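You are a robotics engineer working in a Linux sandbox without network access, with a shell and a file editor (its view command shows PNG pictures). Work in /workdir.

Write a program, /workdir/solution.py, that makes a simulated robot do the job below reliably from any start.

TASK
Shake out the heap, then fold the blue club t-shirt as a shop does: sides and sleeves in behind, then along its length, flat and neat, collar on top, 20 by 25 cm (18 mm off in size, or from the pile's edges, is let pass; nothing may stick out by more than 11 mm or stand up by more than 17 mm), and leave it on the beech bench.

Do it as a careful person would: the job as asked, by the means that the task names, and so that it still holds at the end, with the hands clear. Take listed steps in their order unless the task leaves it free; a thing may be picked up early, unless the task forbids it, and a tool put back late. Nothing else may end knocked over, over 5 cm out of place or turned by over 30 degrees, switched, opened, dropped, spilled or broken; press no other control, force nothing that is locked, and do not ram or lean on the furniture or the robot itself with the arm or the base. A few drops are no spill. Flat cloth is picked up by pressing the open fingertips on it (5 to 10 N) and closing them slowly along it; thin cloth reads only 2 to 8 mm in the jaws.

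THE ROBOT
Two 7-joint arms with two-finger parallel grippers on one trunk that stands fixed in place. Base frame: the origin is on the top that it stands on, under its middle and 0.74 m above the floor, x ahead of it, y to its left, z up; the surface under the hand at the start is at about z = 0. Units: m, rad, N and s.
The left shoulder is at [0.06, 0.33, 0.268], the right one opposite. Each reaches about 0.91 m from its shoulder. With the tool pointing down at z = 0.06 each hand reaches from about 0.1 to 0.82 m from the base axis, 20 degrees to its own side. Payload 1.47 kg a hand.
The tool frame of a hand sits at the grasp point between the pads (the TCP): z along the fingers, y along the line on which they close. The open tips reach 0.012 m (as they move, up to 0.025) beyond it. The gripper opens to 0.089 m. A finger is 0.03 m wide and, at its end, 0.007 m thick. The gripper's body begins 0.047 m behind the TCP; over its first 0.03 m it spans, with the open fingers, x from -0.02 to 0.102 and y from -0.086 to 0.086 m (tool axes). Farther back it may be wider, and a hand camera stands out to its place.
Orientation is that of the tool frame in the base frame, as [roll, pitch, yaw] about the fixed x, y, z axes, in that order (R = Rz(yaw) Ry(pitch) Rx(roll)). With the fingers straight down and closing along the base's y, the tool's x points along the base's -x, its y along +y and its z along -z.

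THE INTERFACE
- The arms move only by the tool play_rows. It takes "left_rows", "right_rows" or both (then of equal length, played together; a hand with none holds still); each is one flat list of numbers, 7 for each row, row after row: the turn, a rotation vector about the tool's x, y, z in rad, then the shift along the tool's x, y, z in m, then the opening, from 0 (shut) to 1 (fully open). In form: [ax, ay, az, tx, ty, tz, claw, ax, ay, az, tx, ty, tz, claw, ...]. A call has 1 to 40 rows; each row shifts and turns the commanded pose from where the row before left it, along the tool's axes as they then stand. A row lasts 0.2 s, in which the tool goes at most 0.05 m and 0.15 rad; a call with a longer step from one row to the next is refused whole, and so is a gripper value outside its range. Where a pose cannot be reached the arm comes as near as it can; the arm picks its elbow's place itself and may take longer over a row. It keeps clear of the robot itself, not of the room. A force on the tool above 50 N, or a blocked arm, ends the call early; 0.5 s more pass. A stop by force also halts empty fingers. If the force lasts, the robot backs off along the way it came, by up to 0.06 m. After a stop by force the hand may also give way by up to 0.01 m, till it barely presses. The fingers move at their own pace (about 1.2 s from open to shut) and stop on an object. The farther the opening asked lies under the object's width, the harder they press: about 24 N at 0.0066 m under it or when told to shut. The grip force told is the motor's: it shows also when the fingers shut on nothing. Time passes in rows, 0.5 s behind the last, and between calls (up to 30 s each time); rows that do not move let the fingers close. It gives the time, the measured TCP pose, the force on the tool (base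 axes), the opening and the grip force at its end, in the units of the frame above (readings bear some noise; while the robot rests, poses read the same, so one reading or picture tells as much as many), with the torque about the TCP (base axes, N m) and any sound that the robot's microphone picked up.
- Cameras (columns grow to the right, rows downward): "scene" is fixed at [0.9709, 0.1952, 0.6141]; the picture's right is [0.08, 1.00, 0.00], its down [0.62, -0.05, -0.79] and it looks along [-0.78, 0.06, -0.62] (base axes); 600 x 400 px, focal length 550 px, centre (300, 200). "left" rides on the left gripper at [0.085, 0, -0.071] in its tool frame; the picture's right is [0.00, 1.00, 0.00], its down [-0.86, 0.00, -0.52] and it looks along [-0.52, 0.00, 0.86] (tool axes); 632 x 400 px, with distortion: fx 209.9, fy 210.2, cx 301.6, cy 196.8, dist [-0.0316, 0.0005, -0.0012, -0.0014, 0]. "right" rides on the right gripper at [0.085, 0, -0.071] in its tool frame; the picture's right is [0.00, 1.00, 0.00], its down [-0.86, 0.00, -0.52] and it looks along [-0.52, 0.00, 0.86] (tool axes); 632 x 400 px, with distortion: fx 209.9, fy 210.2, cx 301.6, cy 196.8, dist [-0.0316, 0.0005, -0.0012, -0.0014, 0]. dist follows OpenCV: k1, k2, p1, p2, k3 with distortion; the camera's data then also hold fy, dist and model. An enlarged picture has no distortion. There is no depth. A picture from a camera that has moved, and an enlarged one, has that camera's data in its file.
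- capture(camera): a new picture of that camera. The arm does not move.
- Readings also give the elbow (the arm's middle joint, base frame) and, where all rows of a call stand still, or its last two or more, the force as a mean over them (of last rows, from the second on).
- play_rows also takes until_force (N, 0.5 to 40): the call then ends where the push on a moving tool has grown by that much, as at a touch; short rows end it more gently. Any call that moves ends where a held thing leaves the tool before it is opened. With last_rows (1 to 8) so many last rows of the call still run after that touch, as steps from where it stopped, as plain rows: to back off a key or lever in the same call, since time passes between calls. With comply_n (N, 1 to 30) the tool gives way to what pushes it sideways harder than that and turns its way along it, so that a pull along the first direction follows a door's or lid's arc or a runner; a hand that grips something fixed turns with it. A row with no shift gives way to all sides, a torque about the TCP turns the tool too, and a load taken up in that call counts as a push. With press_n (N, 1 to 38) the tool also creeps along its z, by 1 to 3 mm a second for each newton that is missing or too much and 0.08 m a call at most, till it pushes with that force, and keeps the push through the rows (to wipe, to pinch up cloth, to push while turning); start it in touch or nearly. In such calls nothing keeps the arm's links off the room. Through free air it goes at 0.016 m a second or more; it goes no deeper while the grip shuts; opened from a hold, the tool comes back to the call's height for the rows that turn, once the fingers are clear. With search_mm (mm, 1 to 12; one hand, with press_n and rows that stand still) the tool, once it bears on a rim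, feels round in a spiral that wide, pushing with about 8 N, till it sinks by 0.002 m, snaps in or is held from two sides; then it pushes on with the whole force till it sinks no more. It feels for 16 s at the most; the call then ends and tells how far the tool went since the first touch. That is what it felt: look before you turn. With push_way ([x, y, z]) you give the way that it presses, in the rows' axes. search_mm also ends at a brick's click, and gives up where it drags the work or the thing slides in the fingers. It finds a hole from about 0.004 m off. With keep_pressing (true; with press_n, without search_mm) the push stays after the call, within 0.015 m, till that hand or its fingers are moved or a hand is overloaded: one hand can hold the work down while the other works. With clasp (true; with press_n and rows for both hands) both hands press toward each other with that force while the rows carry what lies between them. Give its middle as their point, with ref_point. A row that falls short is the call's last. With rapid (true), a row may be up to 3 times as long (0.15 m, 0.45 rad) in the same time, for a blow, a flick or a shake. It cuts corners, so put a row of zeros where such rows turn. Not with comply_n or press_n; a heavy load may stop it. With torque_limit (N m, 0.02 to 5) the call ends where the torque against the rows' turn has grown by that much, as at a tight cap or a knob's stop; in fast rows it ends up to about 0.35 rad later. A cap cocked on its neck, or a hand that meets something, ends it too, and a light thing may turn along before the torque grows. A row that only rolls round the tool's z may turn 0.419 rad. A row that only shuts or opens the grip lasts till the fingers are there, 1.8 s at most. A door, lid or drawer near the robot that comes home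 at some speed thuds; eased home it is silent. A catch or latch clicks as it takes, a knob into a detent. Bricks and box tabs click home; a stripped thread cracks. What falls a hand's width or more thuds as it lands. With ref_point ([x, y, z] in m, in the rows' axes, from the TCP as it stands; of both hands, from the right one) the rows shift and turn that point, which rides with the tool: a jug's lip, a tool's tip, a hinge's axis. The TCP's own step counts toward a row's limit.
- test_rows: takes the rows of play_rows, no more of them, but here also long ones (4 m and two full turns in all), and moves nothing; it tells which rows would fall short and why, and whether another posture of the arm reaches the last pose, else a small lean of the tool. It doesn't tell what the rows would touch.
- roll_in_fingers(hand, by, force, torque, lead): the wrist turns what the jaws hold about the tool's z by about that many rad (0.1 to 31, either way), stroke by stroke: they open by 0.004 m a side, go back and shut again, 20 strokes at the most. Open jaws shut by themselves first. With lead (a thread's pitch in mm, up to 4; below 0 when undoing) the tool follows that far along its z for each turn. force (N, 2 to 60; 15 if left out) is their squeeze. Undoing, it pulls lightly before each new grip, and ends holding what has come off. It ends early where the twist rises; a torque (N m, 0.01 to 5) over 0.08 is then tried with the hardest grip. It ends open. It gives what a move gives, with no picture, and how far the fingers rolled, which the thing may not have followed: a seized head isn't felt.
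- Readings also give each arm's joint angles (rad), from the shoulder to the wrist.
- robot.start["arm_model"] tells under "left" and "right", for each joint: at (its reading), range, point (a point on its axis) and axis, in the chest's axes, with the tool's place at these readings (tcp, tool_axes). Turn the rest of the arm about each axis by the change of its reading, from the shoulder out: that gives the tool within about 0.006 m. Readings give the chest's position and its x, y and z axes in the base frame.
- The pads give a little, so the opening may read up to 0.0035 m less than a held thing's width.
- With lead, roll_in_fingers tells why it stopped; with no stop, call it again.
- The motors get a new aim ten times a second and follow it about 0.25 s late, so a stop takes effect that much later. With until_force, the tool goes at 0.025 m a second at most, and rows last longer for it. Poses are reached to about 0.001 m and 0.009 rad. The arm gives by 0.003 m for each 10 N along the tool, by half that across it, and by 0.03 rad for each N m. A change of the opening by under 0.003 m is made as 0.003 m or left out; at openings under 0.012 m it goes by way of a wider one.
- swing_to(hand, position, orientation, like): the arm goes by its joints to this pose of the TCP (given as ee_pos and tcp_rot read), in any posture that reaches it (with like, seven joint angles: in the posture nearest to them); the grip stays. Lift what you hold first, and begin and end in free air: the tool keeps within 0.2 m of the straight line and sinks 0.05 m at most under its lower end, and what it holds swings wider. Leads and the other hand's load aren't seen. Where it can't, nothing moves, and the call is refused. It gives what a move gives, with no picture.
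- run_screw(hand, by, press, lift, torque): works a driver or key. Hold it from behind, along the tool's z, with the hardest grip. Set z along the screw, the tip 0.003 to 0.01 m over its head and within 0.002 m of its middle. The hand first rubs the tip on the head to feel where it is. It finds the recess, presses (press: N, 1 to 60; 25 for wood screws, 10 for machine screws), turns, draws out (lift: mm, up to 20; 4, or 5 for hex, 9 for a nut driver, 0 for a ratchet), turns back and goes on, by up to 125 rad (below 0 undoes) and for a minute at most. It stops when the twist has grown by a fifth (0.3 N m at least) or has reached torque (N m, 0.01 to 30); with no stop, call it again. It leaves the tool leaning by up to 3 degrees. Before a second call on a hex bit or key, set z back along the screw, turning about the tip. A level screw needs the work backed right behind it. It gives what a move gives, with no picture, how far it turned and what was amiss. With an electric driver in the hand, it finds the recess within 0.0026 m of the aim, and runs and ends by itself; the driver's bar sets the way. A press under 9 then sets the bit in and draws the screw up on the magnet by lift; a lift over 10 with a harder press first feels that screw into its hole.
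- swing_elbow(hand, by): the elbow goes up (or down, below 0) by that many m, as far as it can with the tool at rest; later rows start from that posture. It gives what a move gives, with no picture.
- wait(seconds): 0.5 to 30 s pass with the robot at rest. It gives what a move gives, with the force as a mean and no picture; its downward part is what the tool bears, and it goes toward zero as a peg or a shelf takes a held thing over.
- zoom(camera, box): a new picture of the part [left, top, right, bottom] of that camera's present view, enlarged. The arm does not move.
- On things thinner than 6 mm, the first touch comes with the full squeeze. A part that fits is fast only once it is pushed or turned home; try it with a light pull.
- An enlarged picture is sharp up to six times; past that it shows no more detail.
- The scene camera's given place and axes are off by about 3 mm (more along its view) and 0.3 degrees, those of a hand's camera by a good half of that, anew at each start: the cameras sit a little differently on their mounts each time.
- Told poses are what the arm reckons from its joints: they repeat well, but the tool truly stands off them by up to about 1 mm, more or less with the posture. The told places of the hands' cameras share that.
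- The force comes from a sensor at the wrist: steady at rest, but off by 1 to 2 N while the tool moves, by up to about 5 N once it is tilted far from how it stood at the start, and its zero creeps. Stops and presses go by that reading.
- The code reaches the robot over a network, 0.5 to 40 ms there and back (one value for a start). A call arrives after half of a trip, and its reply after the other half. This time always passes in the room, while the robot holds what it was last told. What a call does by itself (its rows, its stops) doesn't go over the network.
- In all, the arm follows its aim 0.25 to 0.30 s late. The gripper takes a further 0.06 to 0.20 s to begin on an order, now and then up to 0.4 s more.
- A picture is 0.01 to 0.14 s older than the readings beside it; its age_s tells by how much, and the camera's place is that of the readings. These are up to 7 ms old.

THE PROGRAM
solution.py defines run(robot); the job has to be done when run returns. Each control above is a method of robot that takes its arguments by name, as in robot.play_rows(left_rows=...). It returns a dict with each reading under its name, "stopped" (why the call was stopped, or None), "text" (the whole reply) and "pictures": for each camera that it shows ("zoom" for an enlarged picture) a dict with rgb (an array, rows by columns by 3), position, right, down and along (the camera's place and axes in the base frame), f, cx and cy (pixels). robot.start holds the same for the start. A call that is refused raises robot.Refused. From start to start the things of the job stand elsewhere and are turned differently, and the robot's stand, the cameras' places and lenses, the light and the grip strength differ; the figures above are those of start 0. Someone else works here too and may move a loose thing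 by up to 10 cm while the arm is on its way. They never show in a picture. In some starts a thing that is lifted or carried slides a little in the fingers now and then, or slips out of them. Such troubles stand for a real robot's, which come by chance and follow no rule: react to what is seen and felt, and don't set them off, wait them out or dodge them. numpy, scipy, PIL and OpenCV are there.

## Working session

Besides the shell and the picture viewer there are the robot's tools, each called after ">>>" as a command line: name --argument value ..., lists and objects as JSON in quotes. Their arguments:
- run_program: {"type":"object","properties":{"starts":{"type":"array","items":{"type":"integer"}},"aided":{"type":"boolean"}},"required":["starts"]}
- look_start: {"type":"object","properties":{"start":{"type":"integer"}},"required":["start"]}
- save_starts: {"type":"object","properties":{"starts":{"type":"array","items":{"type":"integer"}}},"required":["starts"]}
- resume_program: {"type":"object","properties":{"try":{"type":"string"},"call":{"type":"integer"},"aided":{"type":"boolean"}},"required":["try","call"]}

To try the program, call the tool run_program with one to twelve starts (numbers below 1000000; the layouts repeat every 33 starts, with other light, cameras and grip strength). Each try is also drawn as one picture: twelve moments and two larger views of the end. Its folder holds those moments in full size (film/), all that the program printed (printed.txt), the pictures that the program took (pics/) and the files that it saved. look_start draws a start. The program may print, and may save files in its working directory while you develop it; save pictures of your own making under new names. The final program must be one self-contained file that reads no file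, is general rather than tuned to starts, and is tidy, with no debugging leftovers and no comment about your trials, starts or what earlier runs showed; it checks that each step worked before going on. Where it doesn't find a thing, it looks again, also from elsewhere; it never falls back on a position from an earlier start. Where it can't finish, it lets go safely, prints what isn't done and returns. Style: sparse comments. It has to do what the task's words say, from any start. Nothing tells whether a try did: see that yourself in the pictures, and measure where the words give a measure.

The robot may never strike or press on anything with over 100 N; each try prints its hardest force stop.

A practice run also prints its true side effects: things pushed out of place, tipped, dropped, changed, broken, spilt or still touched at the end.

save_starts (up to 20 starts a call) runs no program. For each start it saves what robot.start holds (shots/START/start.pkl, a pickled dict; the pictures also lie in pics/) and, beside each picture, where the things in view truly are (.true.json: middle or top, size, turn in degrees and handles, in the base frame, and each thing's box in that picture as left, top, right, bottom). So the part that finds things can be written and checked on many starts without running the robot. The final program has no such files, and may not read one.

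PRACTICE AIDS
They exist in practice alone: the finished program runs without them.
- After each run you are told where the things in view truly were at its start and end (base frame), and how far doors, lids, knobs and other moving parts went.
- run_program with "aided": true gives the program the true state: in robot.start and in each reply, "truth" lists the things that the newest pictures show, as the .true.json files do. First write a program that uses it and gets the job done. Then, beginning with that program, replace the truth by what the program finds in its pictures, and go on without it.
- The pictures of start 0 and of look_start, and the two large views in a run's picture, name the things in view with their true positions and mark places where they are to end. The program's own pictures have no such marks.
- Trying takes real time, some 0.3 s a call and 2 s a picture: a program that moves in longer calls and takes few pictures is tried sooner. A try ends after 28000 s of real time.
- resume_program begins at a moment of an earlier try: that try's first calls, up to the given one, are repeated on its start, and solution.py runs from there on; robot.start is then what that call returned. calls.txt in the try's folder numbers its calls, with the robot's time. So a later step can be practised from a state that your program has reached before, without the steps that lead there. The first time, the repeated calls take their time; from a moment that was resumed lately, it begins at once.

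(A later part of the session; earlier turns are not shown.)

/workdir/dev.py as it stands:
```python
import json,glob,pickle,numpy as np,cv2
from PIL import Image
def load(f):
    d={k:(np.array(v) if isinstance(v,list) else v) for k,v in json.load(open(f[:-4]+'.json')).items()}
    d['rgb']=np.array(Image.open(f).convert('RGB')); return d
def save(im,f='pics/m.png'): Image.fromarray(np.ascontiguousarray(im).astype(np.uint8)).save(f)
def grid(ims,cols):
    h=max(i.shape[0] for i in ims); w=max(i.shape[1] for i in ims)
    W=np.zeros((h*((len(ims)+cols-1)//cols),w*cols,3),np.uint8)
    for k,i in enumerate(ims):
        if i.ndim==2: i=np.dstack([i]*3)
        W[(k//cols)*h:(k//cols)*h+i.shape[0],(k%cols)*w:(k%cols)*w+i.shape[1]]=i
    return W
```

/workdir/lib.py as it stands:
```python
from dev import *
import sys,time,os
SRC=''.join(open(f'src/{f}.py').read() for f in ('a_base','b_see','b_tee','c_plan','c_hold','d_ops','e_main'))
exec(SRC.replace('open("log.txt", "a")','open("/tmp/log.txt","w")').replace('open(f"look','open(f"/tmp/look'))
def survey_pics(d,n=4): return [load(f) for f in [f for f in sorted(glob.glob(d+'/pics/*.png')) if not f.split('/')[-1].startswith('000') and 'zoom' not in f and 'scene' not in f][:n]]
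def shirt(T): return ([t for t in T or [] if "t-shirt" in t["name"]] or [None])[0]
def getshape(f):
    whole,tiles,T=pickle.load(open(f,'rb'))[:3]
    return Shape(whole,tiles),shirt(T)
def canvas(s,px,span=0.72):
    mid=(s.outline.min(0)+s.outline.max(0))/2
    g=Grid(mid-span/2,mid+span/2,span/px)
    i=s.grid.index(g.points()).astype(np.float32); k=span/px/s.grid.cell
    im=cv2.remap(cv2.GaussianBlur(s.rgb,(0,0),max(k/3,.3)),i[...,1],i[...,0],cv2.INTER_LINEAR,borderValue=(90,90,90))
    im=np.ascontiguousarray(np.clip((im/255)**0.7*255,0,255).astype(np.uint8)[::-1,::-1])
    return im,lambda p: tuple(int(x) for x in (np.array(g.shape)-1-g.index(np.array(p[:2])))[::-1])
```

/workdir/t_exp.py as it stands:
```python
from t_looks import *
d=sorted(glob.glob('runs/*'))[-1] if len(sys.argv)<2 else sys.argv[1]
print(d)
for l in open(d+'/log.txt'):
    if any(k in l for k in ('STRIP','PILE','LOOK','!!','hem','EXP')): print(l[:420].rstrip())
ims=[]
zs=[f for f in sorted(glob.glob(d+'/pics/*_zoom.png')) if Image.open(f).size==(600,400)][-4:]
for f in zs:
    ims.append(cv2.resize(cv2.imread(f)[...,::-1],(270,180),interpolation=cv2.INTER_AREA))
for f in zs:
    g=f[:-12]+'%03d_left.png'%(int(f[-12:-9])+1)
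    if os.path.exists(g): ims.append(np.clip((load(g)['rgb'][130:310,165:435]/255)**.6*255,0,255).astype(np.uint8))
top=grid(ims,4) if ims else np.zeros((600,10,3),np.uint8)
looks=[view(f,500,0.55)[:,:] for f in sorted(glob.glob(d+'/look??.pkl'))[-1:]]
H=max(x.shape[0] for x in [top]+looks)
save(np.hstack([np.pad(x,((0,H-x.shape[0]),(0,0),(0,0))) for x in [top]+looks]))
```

>>> resume_program --try "021_start1" --call 242 --aided true

```text
start 1: the program ran to its end; ended at 408 s after 25 calls; force stops 0; side effects: none; picture: runs/023_start1/film.png
truly, at the start (base frame, m): beech bench top [0.352, -0.135, 0.0], turned 90.0 degrees; blue club t-shirt middle [0.108, -0.142, 0.03], its own corners (two of the hem, then the upper outer ends) [[0.186, -0.126, 0.002], [0.105, -0.111, 0.005], [0.08, -0.06, 0.001], [0.197, -0.197, 0.001]], the middle of its top edge [0.009, -0.164, 0.009], 17% lying open; landing pad middle [0.307, -0.563, 0.024], its own corners [[0.316, -0.569, 0.001], [0.233, -0.475, 0.01], [0.296, -0.512, 0.09], [0.411, -0.677, 0.001]], 19% lying open; shirt tub middle [0.368, 0.315, 0.043], turned -163.0 degrees
truly, at the end (base frame, m): beech bench top [0.352, -0.135, 0.0], turned 90.0 degrees; blue club t-shirt middle [0.445, -0.073, 0.011], its own corners (two of the hem, then the upper outer ends) [[0.312, -0.106, 0.014], [0.304, -0.027, 0.019], [0.455, -0.037, 0.005], [0.485, -0.067, 0.017]], the middle of its top edge [0.336, -0.081, 0.007], 29% lying open; shirt tub middle [0.368, 0.315, 0.043], turned -163.0 degrees
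```

```bash
cd /workdir; python t_exp.py; python t_st.py runs/022_start1/stereo_pat.pkl runs/023_start1/stereo_*.pkl
```

```text
runs/023_start1
[13] EXP pat [0.488, -0.021, 0.008] [-1.9, -0.8, 4.2]
[26] EXP pat [0.495, -0.121, 0.009] [-1.3, 0.3, 3.9]
[42] EXP pat [0.542, -0.13, 0.008] [-1.7, -0.3, 4.9]
[57] EXP pat [0.537, -0.069, 0.008] [-1.5, 0.0, 3.4]
[72] EXP pat [0.534, -0.006, 0.008] [0.0, 0.2, 2.4]
[88] LOOK 1 404.5 right area 0.052 [{}, {'top_z': 0.031, 'own_corners': [[0.312, -0.106, 0.014], [0.304, -0.027, 0.019], [0.455, -0.037, 0.005], [0.485, -0.067, 0.017]], 'lies_open': 0.29, 'neck': [0.336, -0.081, 0.007]}, {'centre': [0.368, 0.315, 0.043]}]
[89] PILE [0.214, 0.245] [0.005, 0.005, 0.001, 0.004] 0.996
[96] EXP pat top 0.031 sides [0.241, 0.206, 0.248, 0.199] [[0.312, -0.106, 0.014], [0.304, -0.027, 0.019], [0.455, -0.037, 0.005], [0.485, -0.067, 0.017]] [0.336, -0.081, 0.007]
1.1580989360809326
runs/022_start1/stereo_pat.pkl wood 0.002 match 0.7249449 z pct [0.005 0.015 0.019 0.023 0.027 0.031 0.079] 0.031
1.22495698928833
runs/023_start1/stereo_pat.pkl wood 0.004 match 0.719099 z pct [0.007 0.016 0.02  0.024 0.028 0.055 0.079] 0.031
```

View /workdir/pics/s.png

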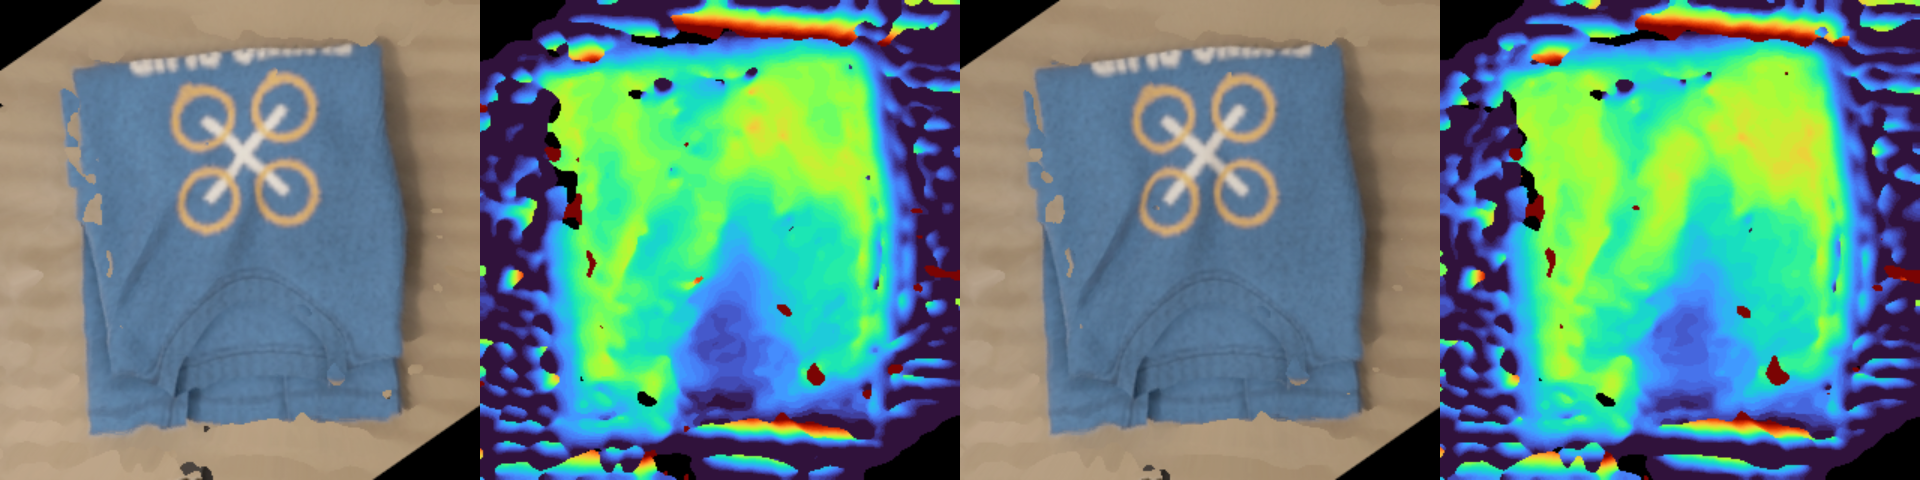

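```bash
cd /workdir; cat runs/015_*/log.txt | grep "swing refused" | sed 's/.*\] //' | sed 's/[0-9.-]\+/N/g' | sort | uniq -c | sort -rn | head; cat runs/015_*/log.txt | grep "test:" | sed 's/[0-9.-]\+/N/g' | cut -c1-200| sort | uniq -c | sort -rn | head -12;  cat runs/015_*/log.txt | grep "TROUBLE" | sed 's/[0-9.-]\+/N/g' | cut -c1-200| sort | uniq -c | sort -rn | head -20; for d in runs/015_*; do echo $d $(grep -c "swing refused" $d/log.txt) $(grep "DID\|TROUBLE\|GOOD" $d/log.txt | awk '{print ($2=="DID")?$3:$2}' | tr '\n' ' '); done; cat t_clear.py src/kin.py
```

```text
    650 it found no way there; nothing moved
     15 [N]    test: right hand would fall short: row N, N, N, N, N (row N: the arm would meet the robot's body; short by N m and N rad; another posture of the arm reaches the last pose)
     14 [N]    test: left hand would fall short: row N (row N: the arm would meet the other arm; short by N m and N rad; no clear posture reaches the last pose from here; it does with the tool turned by [N, N
      9 [N]    test: left hand would fall short: row N, N, N, N (row N: the arm would meet the other arm; short by N m and N rad; another posture of the arm reaches the last pose)
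      6 [N]    test: right hand would fall short: row N, N, N, N (row N: the arm would meet the robot's body; short by N m and N rad; another posture of the arm reaches the last pose)
      6 [N]    test: left hand would fall short: row N (row N: the arm is stretched; short by N m and N rad; another posture of the arm reaches the last pose)
      4 [N]    test: right hand would fall short: row N, N, N, N, N, N (row N: the arm would meet the robot's body; short by N m and N rad; another posture of the arm reaches the last pose)
      3 [N]    test: left hand would fall short: row N, N, N, N, N (row N: the arm would meet the robot's body; short by N m and N rad; another posture of the arm reaches the last pose)
      3 [N]    test: left hand would fall short: row N (row N: the arm would meet the robot's body; short by N m and N rad; another posture of the arm reaches the last pose)
      2 [N]    test: right hand would fall short: row N, N, N (row N: the arm would meet the robot's body; short by N m and N rad; another posture of the arm reaches the last pose)
      2 [N]    test: right hand would fall short: row N, N (row N: the arm would meet the robot's body; short by N m and N rad; another posture of the arm reaches the last pose)
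      2 [N]    test: right hand would fall short: row N, N (row N: the arm is stretched; short by N m and N rad; another posture of the arm reaches the last pose)
      2 [N]    test: right hand would fall short: row N (row N: the arm would meet the robot's body; short by N m and N rad; another posture of the arm reaches the last pose)
     16 [N] TROUBLE a hand fell short
     14 [N] TROUBLE stopped (right hand): the force on the tool passed its limit at N N (the readings are from after the stop); the commanded pose is now the measured one
     13 [N] TROUBLE stopped in row N (left hand): the arm was blocked (upper arm on something outside); the commanded pose is now the measured one
      5 [N] TROUBLE the fingers are empty
      2 [N] TROUBLE stopped in row N (left hand): the arm was blocked (arm near the other arm); the commanded pose is now the measured one
      1 [N] TROUBLE stopped in row N (left hand): the arm was blocked (forearm on something outside); the commanded pose is now the measured one
runs/015_start0 0 cone cone blind TROUBLE blind TROUBLE blind TROUBLE blind cone blind blind TROUBLE blind cone blind blind
runs/015_start1 37 cone blind TROUBLE TROUBLE TROUBLE first second half cone cone blind blind side TROUBLE blind blind side TROUBLE
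runs/015_start10 10 cone blind cone blind blind cone blind cone blind side side first TROUBLE second half GOOD
runs/015_start11 176 cone blind side side side blind side side side first second TROUBLE TROUBLE TROUBLE TROUBLE TROUBLE TROUBLE TROUBLE TROUBLE TROUBLE TROUBLE TROUBLE TROUBLE TROUBLE TROUBLE TROUBLE cone blind blind
runs/015_start14 0 cone blind side TROUBLE blind blind TROUBLE cone blind TROUBLE blind blind TROUBLE blind side TROUBLE
runs/015_start2 77 cone cone cone blind blind cone cone blind side side side TROUBLE side first second TROUBLE half
runs/015_start26 7 cone blind cone blind side side side TROUBLE side TROUBLE side TROUBLE side TROUBLE blind side
runs/015_start28 0 cone blind blind side first second TROUBLE cone cone blind blind side TROUBLE blind side TROUBLE blind
runs/015_start3 242 cone blind cone blind side side first second half GOOD cone TROUBLE cone blind blind side side
runs/015_start4 36 cone blind TROUBLE TROUBLE TROUBLE first side first second half GOOD cone blind side TROUBLE first side first second half
runs/015_start7 65 cone cone blind blind side blind blind side side side side first TROUBLE second side first side
runs/015_start9 0 cone blind blind TROUBLE blind TROUBLE blind TROUBLE cone blind side first second TROUBLE TROUBLE blind TROUBLE
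from lib import *
import re,ast
from scipy.spatial.transform import Rotation as Rot
exec(open('src/kin.py').read())
st=pickle.load(open('shots/0/start.pkl','rb'))
K={h:Arm(st['arm_model'][h],np.array([0,0,.268])) for h in HANDS}
def tipof(h,q):
    p,R,pts,ax=K[h].fk(q); return p+TIP*R[:,2],R,pts,ax
def refine(h,q,tip):
    q=np.array(q,float)
    for _ in range(4):
        t,R,pts,ax=tipof(h,q); J=np.cross(ax,t-pts).T; q+=J.T@np.linalg.solve(J@J.T+1e-5*np.eye(3),tip-t)
    return q
def chain(h,q):
    t,R,pts,ax=tipof(h,q)
    fore=pts[4]+ax[4]*dot(pts[3]-pts[4],ax[4])
    P=[np.r_[SHOULDER[h],0.],pts[1],pts[2],pts[3],fore,pts[4],t-.272*R[:,2],t-.08*R[:,2]]
    pp=[];nm=[]
    for n,a,b in zip(('base','upper','elbow','elbow','fore','wrist','hand'),P,P[1:]):
        for s in np.linspace(0,1,10): pp.append(a+(b-a)*s); nm.append('%s%.1f'%(n,s))
    along=R[:,2]; lean=unit(along[:2])*np.arccos(np.clip(-along[2],-1,1))
    return np.array(pp),nm,pose(t[:2],t[2],0,lean)
rx=re.compile(r' ([lr]) (\[[^\]]*\]) [-\d.e]+ (\[[^\]]*\]) (\[[^\]]*\])')
def states():
  for f in sorted(glob.glob('runs/01[25]_start*/log.txt')):
    L=open(f).read().split('\n')
    for i,l in enumerate(L):
        if '   play' not in l: continue
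        m={a:(np.array(ast.literal_eval(b)),np.array(ast.literal_eval(c)),np.array(ast.literal_eval(d))) for a,b,c,d in rx.findall(l)}
        if len(m)<2: continue
        C={h:chain(h,refine(h,m[h[0]][2],m[h[0]][0])) for h in HANDS}
        ev='MEET' if 'meet the other' in L[i+1] and '!!' in L[i+1] else 'BLOCK' if 'near the other' in l else ''
        yield f,l,m,C,ev
if __name__=='__main__':
  rows=[]
  for f,l,m,C,ev in states():
    D=norm(C['left'][0][:,None]-C['right'][0]); a,b=np.unravel_index(D.argmin(),D.shape)
    A=[arm_points(h,C[h][2])[0] for h in HANDS]; mine=norm(A[0][:,None]-A[1]).min()
    if D.min()<.2 or ev: rows.append((D.min(),C['left'][1][a],C['right'][1][b],mine,ev,f[5:16],l[:7],m['l'][0],m['r'][0],m['l'][2][2],m['r'][2][2],round(max(norm(m['l'][1][:2]),0),1)))
  for r in sorted(rows,key=lambda r:r[0]): print('%.3f %s %s mine %.3f'%r[:4],*r[4:])
class Arm:
    def __init__(self, model, chest):
        self.q0 = np.array(model["at"])
        self.lim = np.array(model["range"])
        self.pt = np.array(model["point"]) + chest
        self.ax = np.array([unit(a) for a in model["axis"]])
        self.tcp = np.array(model["tcp"]) + chest
        self.R = Rot.from_matrix(np.array(model["tool_axes"]).T).as_matrix()
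        self.K = np.array([np.cross(np.eye(3), a) for a in self.ax])
        self.K2 = self.K @ self.K

    def fk(self, q):
        d = (q - self.q0)[:, None, None]
        turns = np.eye(3) + np.sin(d) * self.K + (1 - np.cos(d)) * self.K2
        R, t = np.eye(3), np.zeros(3)
        pts, axs = np.empty((7, 3)), np.empty((7, 3))
        for i in range(7):
            pts[i], axs[i] = R @ self.pt[i] + t, R @ self.ax[i]
            R = R @ turns[i]
            t = pts[i] - R @ self.pt[i]
        return R @ self.tcp + t, R @ self.R, pts, axs

    def ik(self, p, R, q, rest=None, steps=60, margin=0.08):
        q = np.array(q, float)
        for i in range(steps):
            p0, R0, pts, axs = self.fk(q)
            e = np.r_[p - p0, 0.3 * cv2.Rodrigues(R @ R0.T)[0].ravel()]
            err = np.linalg.norm(e)
            if err < 5e-4 and (rest is None or i > steps // 3):
                break
            J = np.vstack([np.cross(axs, p0 - pts).T, 0.3 * axs.T])
            Ji = J.T @ np.linalg.inv(J @ J.T + 3e-4 * np.eye(6))
            dq = Ji @ e
            if rest is not None and i < steps * 2 // 3:
                dq += 0.2 * (np.eye(7) - Ji @ J) @ (rest - q)
            q = np.clip(q + dq / max(1, np.abs(dq).max() / 0.4), self.lim[:, 0] + margin, self.lim[:, 1] - margin)
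        return q, err
```

```bash
cd /workdir; cat lib.py | head -30; grep -h -B3 -A3 "swing refused" runs/015_start3/log.txt | head -60 | cut -c1-230
```

```text
from dev import *
import sys,time,os
SRC=''.join(open(f'src/{f}.py').read() for f in ('a_base','b_see','b_tee','c_plan','c_hold','d_ops','e_main'))
exec(SRC.replace('open("log.txt", "a")','open("/tmp/log.txt","w")').replace('open(f"look','open(f"/tmp/look'))
def survey_pics(d,n=4): return [load(f) for f in [f for f in sorted(glob.glob(d+'/pics/*.png')) if not f.split('/')[-1].startswith('000') and 'zoom' not in f and 'scene' not in f][:n]]
def shirt(T): return ([t for t in T or [] if "t-shirt" in t["name"]] or [None])[0]
def getshape(f):
    whole,tiles,T=pickle.load(open(f,'rb'))[:3]
    return Shape(whole,tiles),shirt(T)
def canvas(s,px,span=0.72):
    mid=(s.outline.min(0)+s.outline.max(0))/2
    g=Grid(mid-span/2,mid+span/2,span/px)
    i=s.grid.index(g.points()).astype(np.float32); k=span/px/s.grid.cell
    im=cv2.remap(cv2.GaussianBlur(s.rgb,(0,0),max(k/3,.3)),i[...,1],i[...,0],cv2.INTER_LINEAR,borderValue=(90,90,90))
    im=np.ascontiguousarray(np.clip((im/255)**0.7*255,0,255).astype(np.uint8)[::-1,::-1])
    return im,lambda p: tuple(int(x) for x in (np.array(g.shape)-1-g.index(np.array(p[:2])))[::-1])
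[814]    test: right hand would fall short: row 13, 14, 15, 16, 17 (row 13: the arm would meet the robot's body; short by 0.016 m and 0.052 rad; another posture of the arm reaches the last pose)
[814]   option blind 6.154 0.028 [0.451, -0.206] None [0.122, -0.109] None
[814]   try blind 0.038 [0.46, -0.3] [-0.809, 0.588] [0.588, 0.809]
[815]    swing refused left [0.451, -0.206, 0.16, -2.584, 0.008, -0.011, 0.5] it found no way there; nothing moved
[815]    swing refused right [0.122, -0.109, 0.16, 1.086, -0.183, -0.343, 0.5] it found no way there; nothing moved
[818]    swing 221.9 l [0.41, 0.418, 0.33, 0.25, 0.001, -0.003, 0.5] [-0.2, -0.4, -0.0, 2.1, 0.0, 1.5, 0.0] 
[820]    swing 223.2 r [0.409, -0.419, 0.331, -0.251, 0.001, 0.005, 0.5] [-0.2, -0.4, -0.0, 2.1, 0.0, 1.5, 0.0] 
[823]    play 225.5 1 {} l [0.409, 0.419, 0.33] 0.088 [0.4, 0.4, -0.1] [-0.2, -0.4, -0.0, 2.1, 0.0, 1.5, 0.0] -0.0 r [0.409, -0.419, 0.33] 0.089 [0.3, 0.4, -0.1] [-0.2, -0.4, -0.0, 2.1, 0.0, 1.5, 0.0] -0.0 
--
[1633]   option (('left', 1), False) 4.605 0.017 [0.547, -0.254] [0.1, 0.451] [0.241, 0.03] [0.1, 0.016]
[1633]   try side 0.017 [0.295, -0.3] [0.743, 0.669] [-0.669, 0.743]
[1640]    swing 380.9 l [0.546, -0.254, 0.16, -0.744, 0.271, -0.245, 1.0] [0.9, 0.8, 0.0, 1.1, -0.1, 0.9, 0.2] 
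[1641]    swing refused right [0.241, 0.03, 0.16, -0.748, 0.343, -0.173, 0.5] it found no way there; nothing moved
[1641]    swing refused right [0.241, 0.03, 0.16, -0.748, 0.343, -0.173, 0.5] it found no way there; nothing moved
[1645]    swing 383.0 l [0.409, 0.419, 0.33, 0.252, -0.0, 0.0, 1.0] [-0.2, -0.4, -0.0, 2.1, -0.0, 1.5, 0.0] 
[1650]    swing 385.9 l [0.547, -0.253, 0.16, -0.747, 0.267, -0.245, 1.0] [0.9, 0.8, 0.0, 1.1, -0.1, 0.9, 0.2] 
[1650]    swing refused right [0.241, 0.03, 0.16, -0.748, 0.343, -0.173, 0.5] it found no way there; nothing moved
[1650]    swing refused right [0.241, 0.03, 0.16, -0.748, 0.343, -0.173, 0.5] it found no way there; nothing moved
[1651]    swing refused right [0.241, 0.03, 0.16, 2.394, 0.343, -0.173, 0.5] it found no way there; nothing moved
[1651]    swing refused right [0.241, 0.03, 0.16, 2.394, 0.343, -0.173, 0.5] it found no way there; nothing moved
[1654]    swing 387.9 l [0.409, 0.421, 0.33, 0.249, 0.005, -0.0, 1.0] [-0.3, -0.4, 0.0, 2.1, 0.0, 1.5, -0.0] 
[1657]    swing 390.1 l [0.547, -0.254, 0.16, -0.749, 0.268, -0.242, 1.0] [0.9, 0.8, 0.0, 1.1, -0.1, 0.9, 0.2] 
[1657]    swing refused right [0.241, 0.03, 0.16, 2.394, 0.343, -0.173, 0.5] it found no way there; nothing moved
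[1658]    swing refused right [0.241, 0.03, 0.16, 2.394, 0.343, -0.173, 0.5] it found no way there; nothing moved
[1658]   try side 0.018 [0.265, -0.3] [0.809, 0.588] [-0.588, 0.809]
[1658]    swing refused right [0.241, 0.03, 0.16, -0.748, 0.343, -0.173, 0.5] it found no way there; nothing moved
[1658]    swing refused right [0.241, 0.03, 0.16, -0.748, 0.343, -0.173, 0.5] it found no way there; nothing moved
[1662]    swing 393.0 l [0.409, 0.419, 0.33, 0.251, 0.002, 0.002, 1.0] [-0.3, -0.4, 0.0, 2.1, 0.0, 1.5, 0.0] 
[1666]    swing 395.1 l [0.547, -0.254, 0.159, -0.746, 0.267, -0.239, 1.0] [0.9, 0.8, 0.0, 1.1, -0.1, 0.9, 0.2] 
[1666]    swing refused right [0.241, 0.03, 0.16, -0.748, 0.343, -0.173, 0.5] it found no way there; nothing moved
[1667]    swing refused right [0.241, 0.03, 0.16, -0.748, 0.343, -0.173, 0.5] it found no way there; nothing moved
[1667]    swing refused right [0.241, 0.03, 0.16, 2.394, 0.343, -0.173, 0.5] it found no way there; nothing moved
[1667]    swing refused right [0.241, 0.03, 0.16, 2.394, 0.343, -0.173, 0.5] it found no way there; nothing moved
[1670]    swing 397.1 l [0.409, 0.419, 0.33, 0.246, 0.006, -0.002, 1.0] [-0.2, -0.4, -0.0, 2.1, -0.0, 1.5, -0.0] 
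[1673]    swing 399.2 l [0.546, -0.254, 0.16, -0.748, 0.266, -0.24, 1.0] [0.9, 0.8, 0.0, 1.1, -0.1, 0.9, 0.2] 
[1673]    swing refused right [0.241, 0.03, 0.16, 2.394, 0.343, -0.173, 0.5] it found no way there; nothing moved
[1673]    swing refused right [0.241, 0.03, 0.16, 2.394, 0.343, -0.173, 0.5] it found no way there; nothing moved
[1673]   try side 0.022 [0.265, -0.27] [0.809, 0.588] [-0.588, 0.809]
[1673]    swing refused right [0.241, 0.03, 0.16, -0.748, 0.343, -0.173, 0.5] it found no way there; nothing moved
[1673]    swing refused right [0.241, 0.03, 0.16, -0.748, 0.343, -0.173, 0.5] it found no way there; nothing moved
[1677]    swing 401.4 l [0.409, 0.419, 0.33, 0.248, 0.0, -0.002, 1.0] [-0.2, -0.4, -0.0, 2.1, -0.0, 1.5, 0.0] 
[1681]    swing 403.5 l [0.546, -0.254, 0.16, -0.746, 0.267, -0.24, 1.0] [0.9, 0.8, 0.0, 1.1, -0.1, 0.9, 0.2] 
[1681]    swing refused right [0.241, 0.03, 0.16, -0.748, 0.343, -0.173, 0.5] it found no way there; nothing moved
[1681]    swing refused right [0.241, 0.03, 0.16, -0.748, 0.343, -0.173, 0.5] it found no way there; nothing moved
[1681]    swing refused right [0.241, 0.03, 0.16, 2.394, 0.343, -0.173, 0.5] it found no way there; nothing moved
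[1682]    swing refused right [0.241, 0.03, 0.16, 2.394, 0.343, -0.173, 0.5] it found no way there; nothing moved
[1686]    swing 406.3 l [0.409, 0.419, 0.33, 0.246, 0.002, 0.001, 1.0] [-0.2, -0.4, -0.0, 2.1, -0.0, 1.5, 0.0] 
[1690]    swing 409.2 l [0.548, -0.253, 0.161, -0.747, 0.268, -0.248, 1.0] [0.9, 0.8, 0.0, 1.1, -0.1, 0.8, 0.2] 
[1690]    swing refused right [0.241, 0.03, 0.16, 2.394, 0.343, -0.173, 0.5] it found no way there; nothing moved
[1691]    swing refused right [0.241, 0.03, 0.16, 2.394, 0.343, -0.173, 0.5] it found no way there; nothing moved
[1691]   option (('left', 1), False) 4.763 0.017 [0.561, -0.219] [0.135, 0.44] [0.241, 0.03] [0.1, 0.016]
[1691]   try side 0.029 [0.22, -0.27] [0.914, 0.407] [-0.407, 0.914]
[1694]    swing 411.2 l [0.56, -0.22, 0.159, -0.746, 0.225, -0.195, 1.0] [0.8, 0.8, 0.1, 1.1, -0.1, 0.9, 0.1] 
[1694]    swing refused right [0.241, 0.03, 0.16, -0.748, 0.343, -0.173, 0.5] it found no way there; nothing moved
[1695]    swing refused right [0.241, 0.03, 0.16, -0.748, 0.343, -0.173, 0.5] it found no way there; nothing moved
[1698]    swing 413.3 l [0.408, 0.419, 0.33, 0.251, 0.006, -0.002, 1.0] [-0.2, -0.4, -0.0, 2.1, -0.0, 1.5, 0.0] 
[1701]    swing 415.3 l [0.559, -0.22, 0.159, -0.748, 0.214, -0.19, 1.0] [0.8, 0.8, 0.0, 1.1, -0.1, 1.0, 0.1] 
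[1701]    swing refused right [0.241, 0.03, 0.16, -0.748, 0.343, -0.173, 0.5] it found no way there; nothing moved
[1701]    swing refused right [0.241, 0.03, 0.16, -0.748, 0.343, -0.173, 0.5] it found no way there; nothing moved
[1701]    swing refused right [0.241, 0.03, 0.16, 2.394, 0.343, -0.173, 0.5] it found no way there; nothing moved
```

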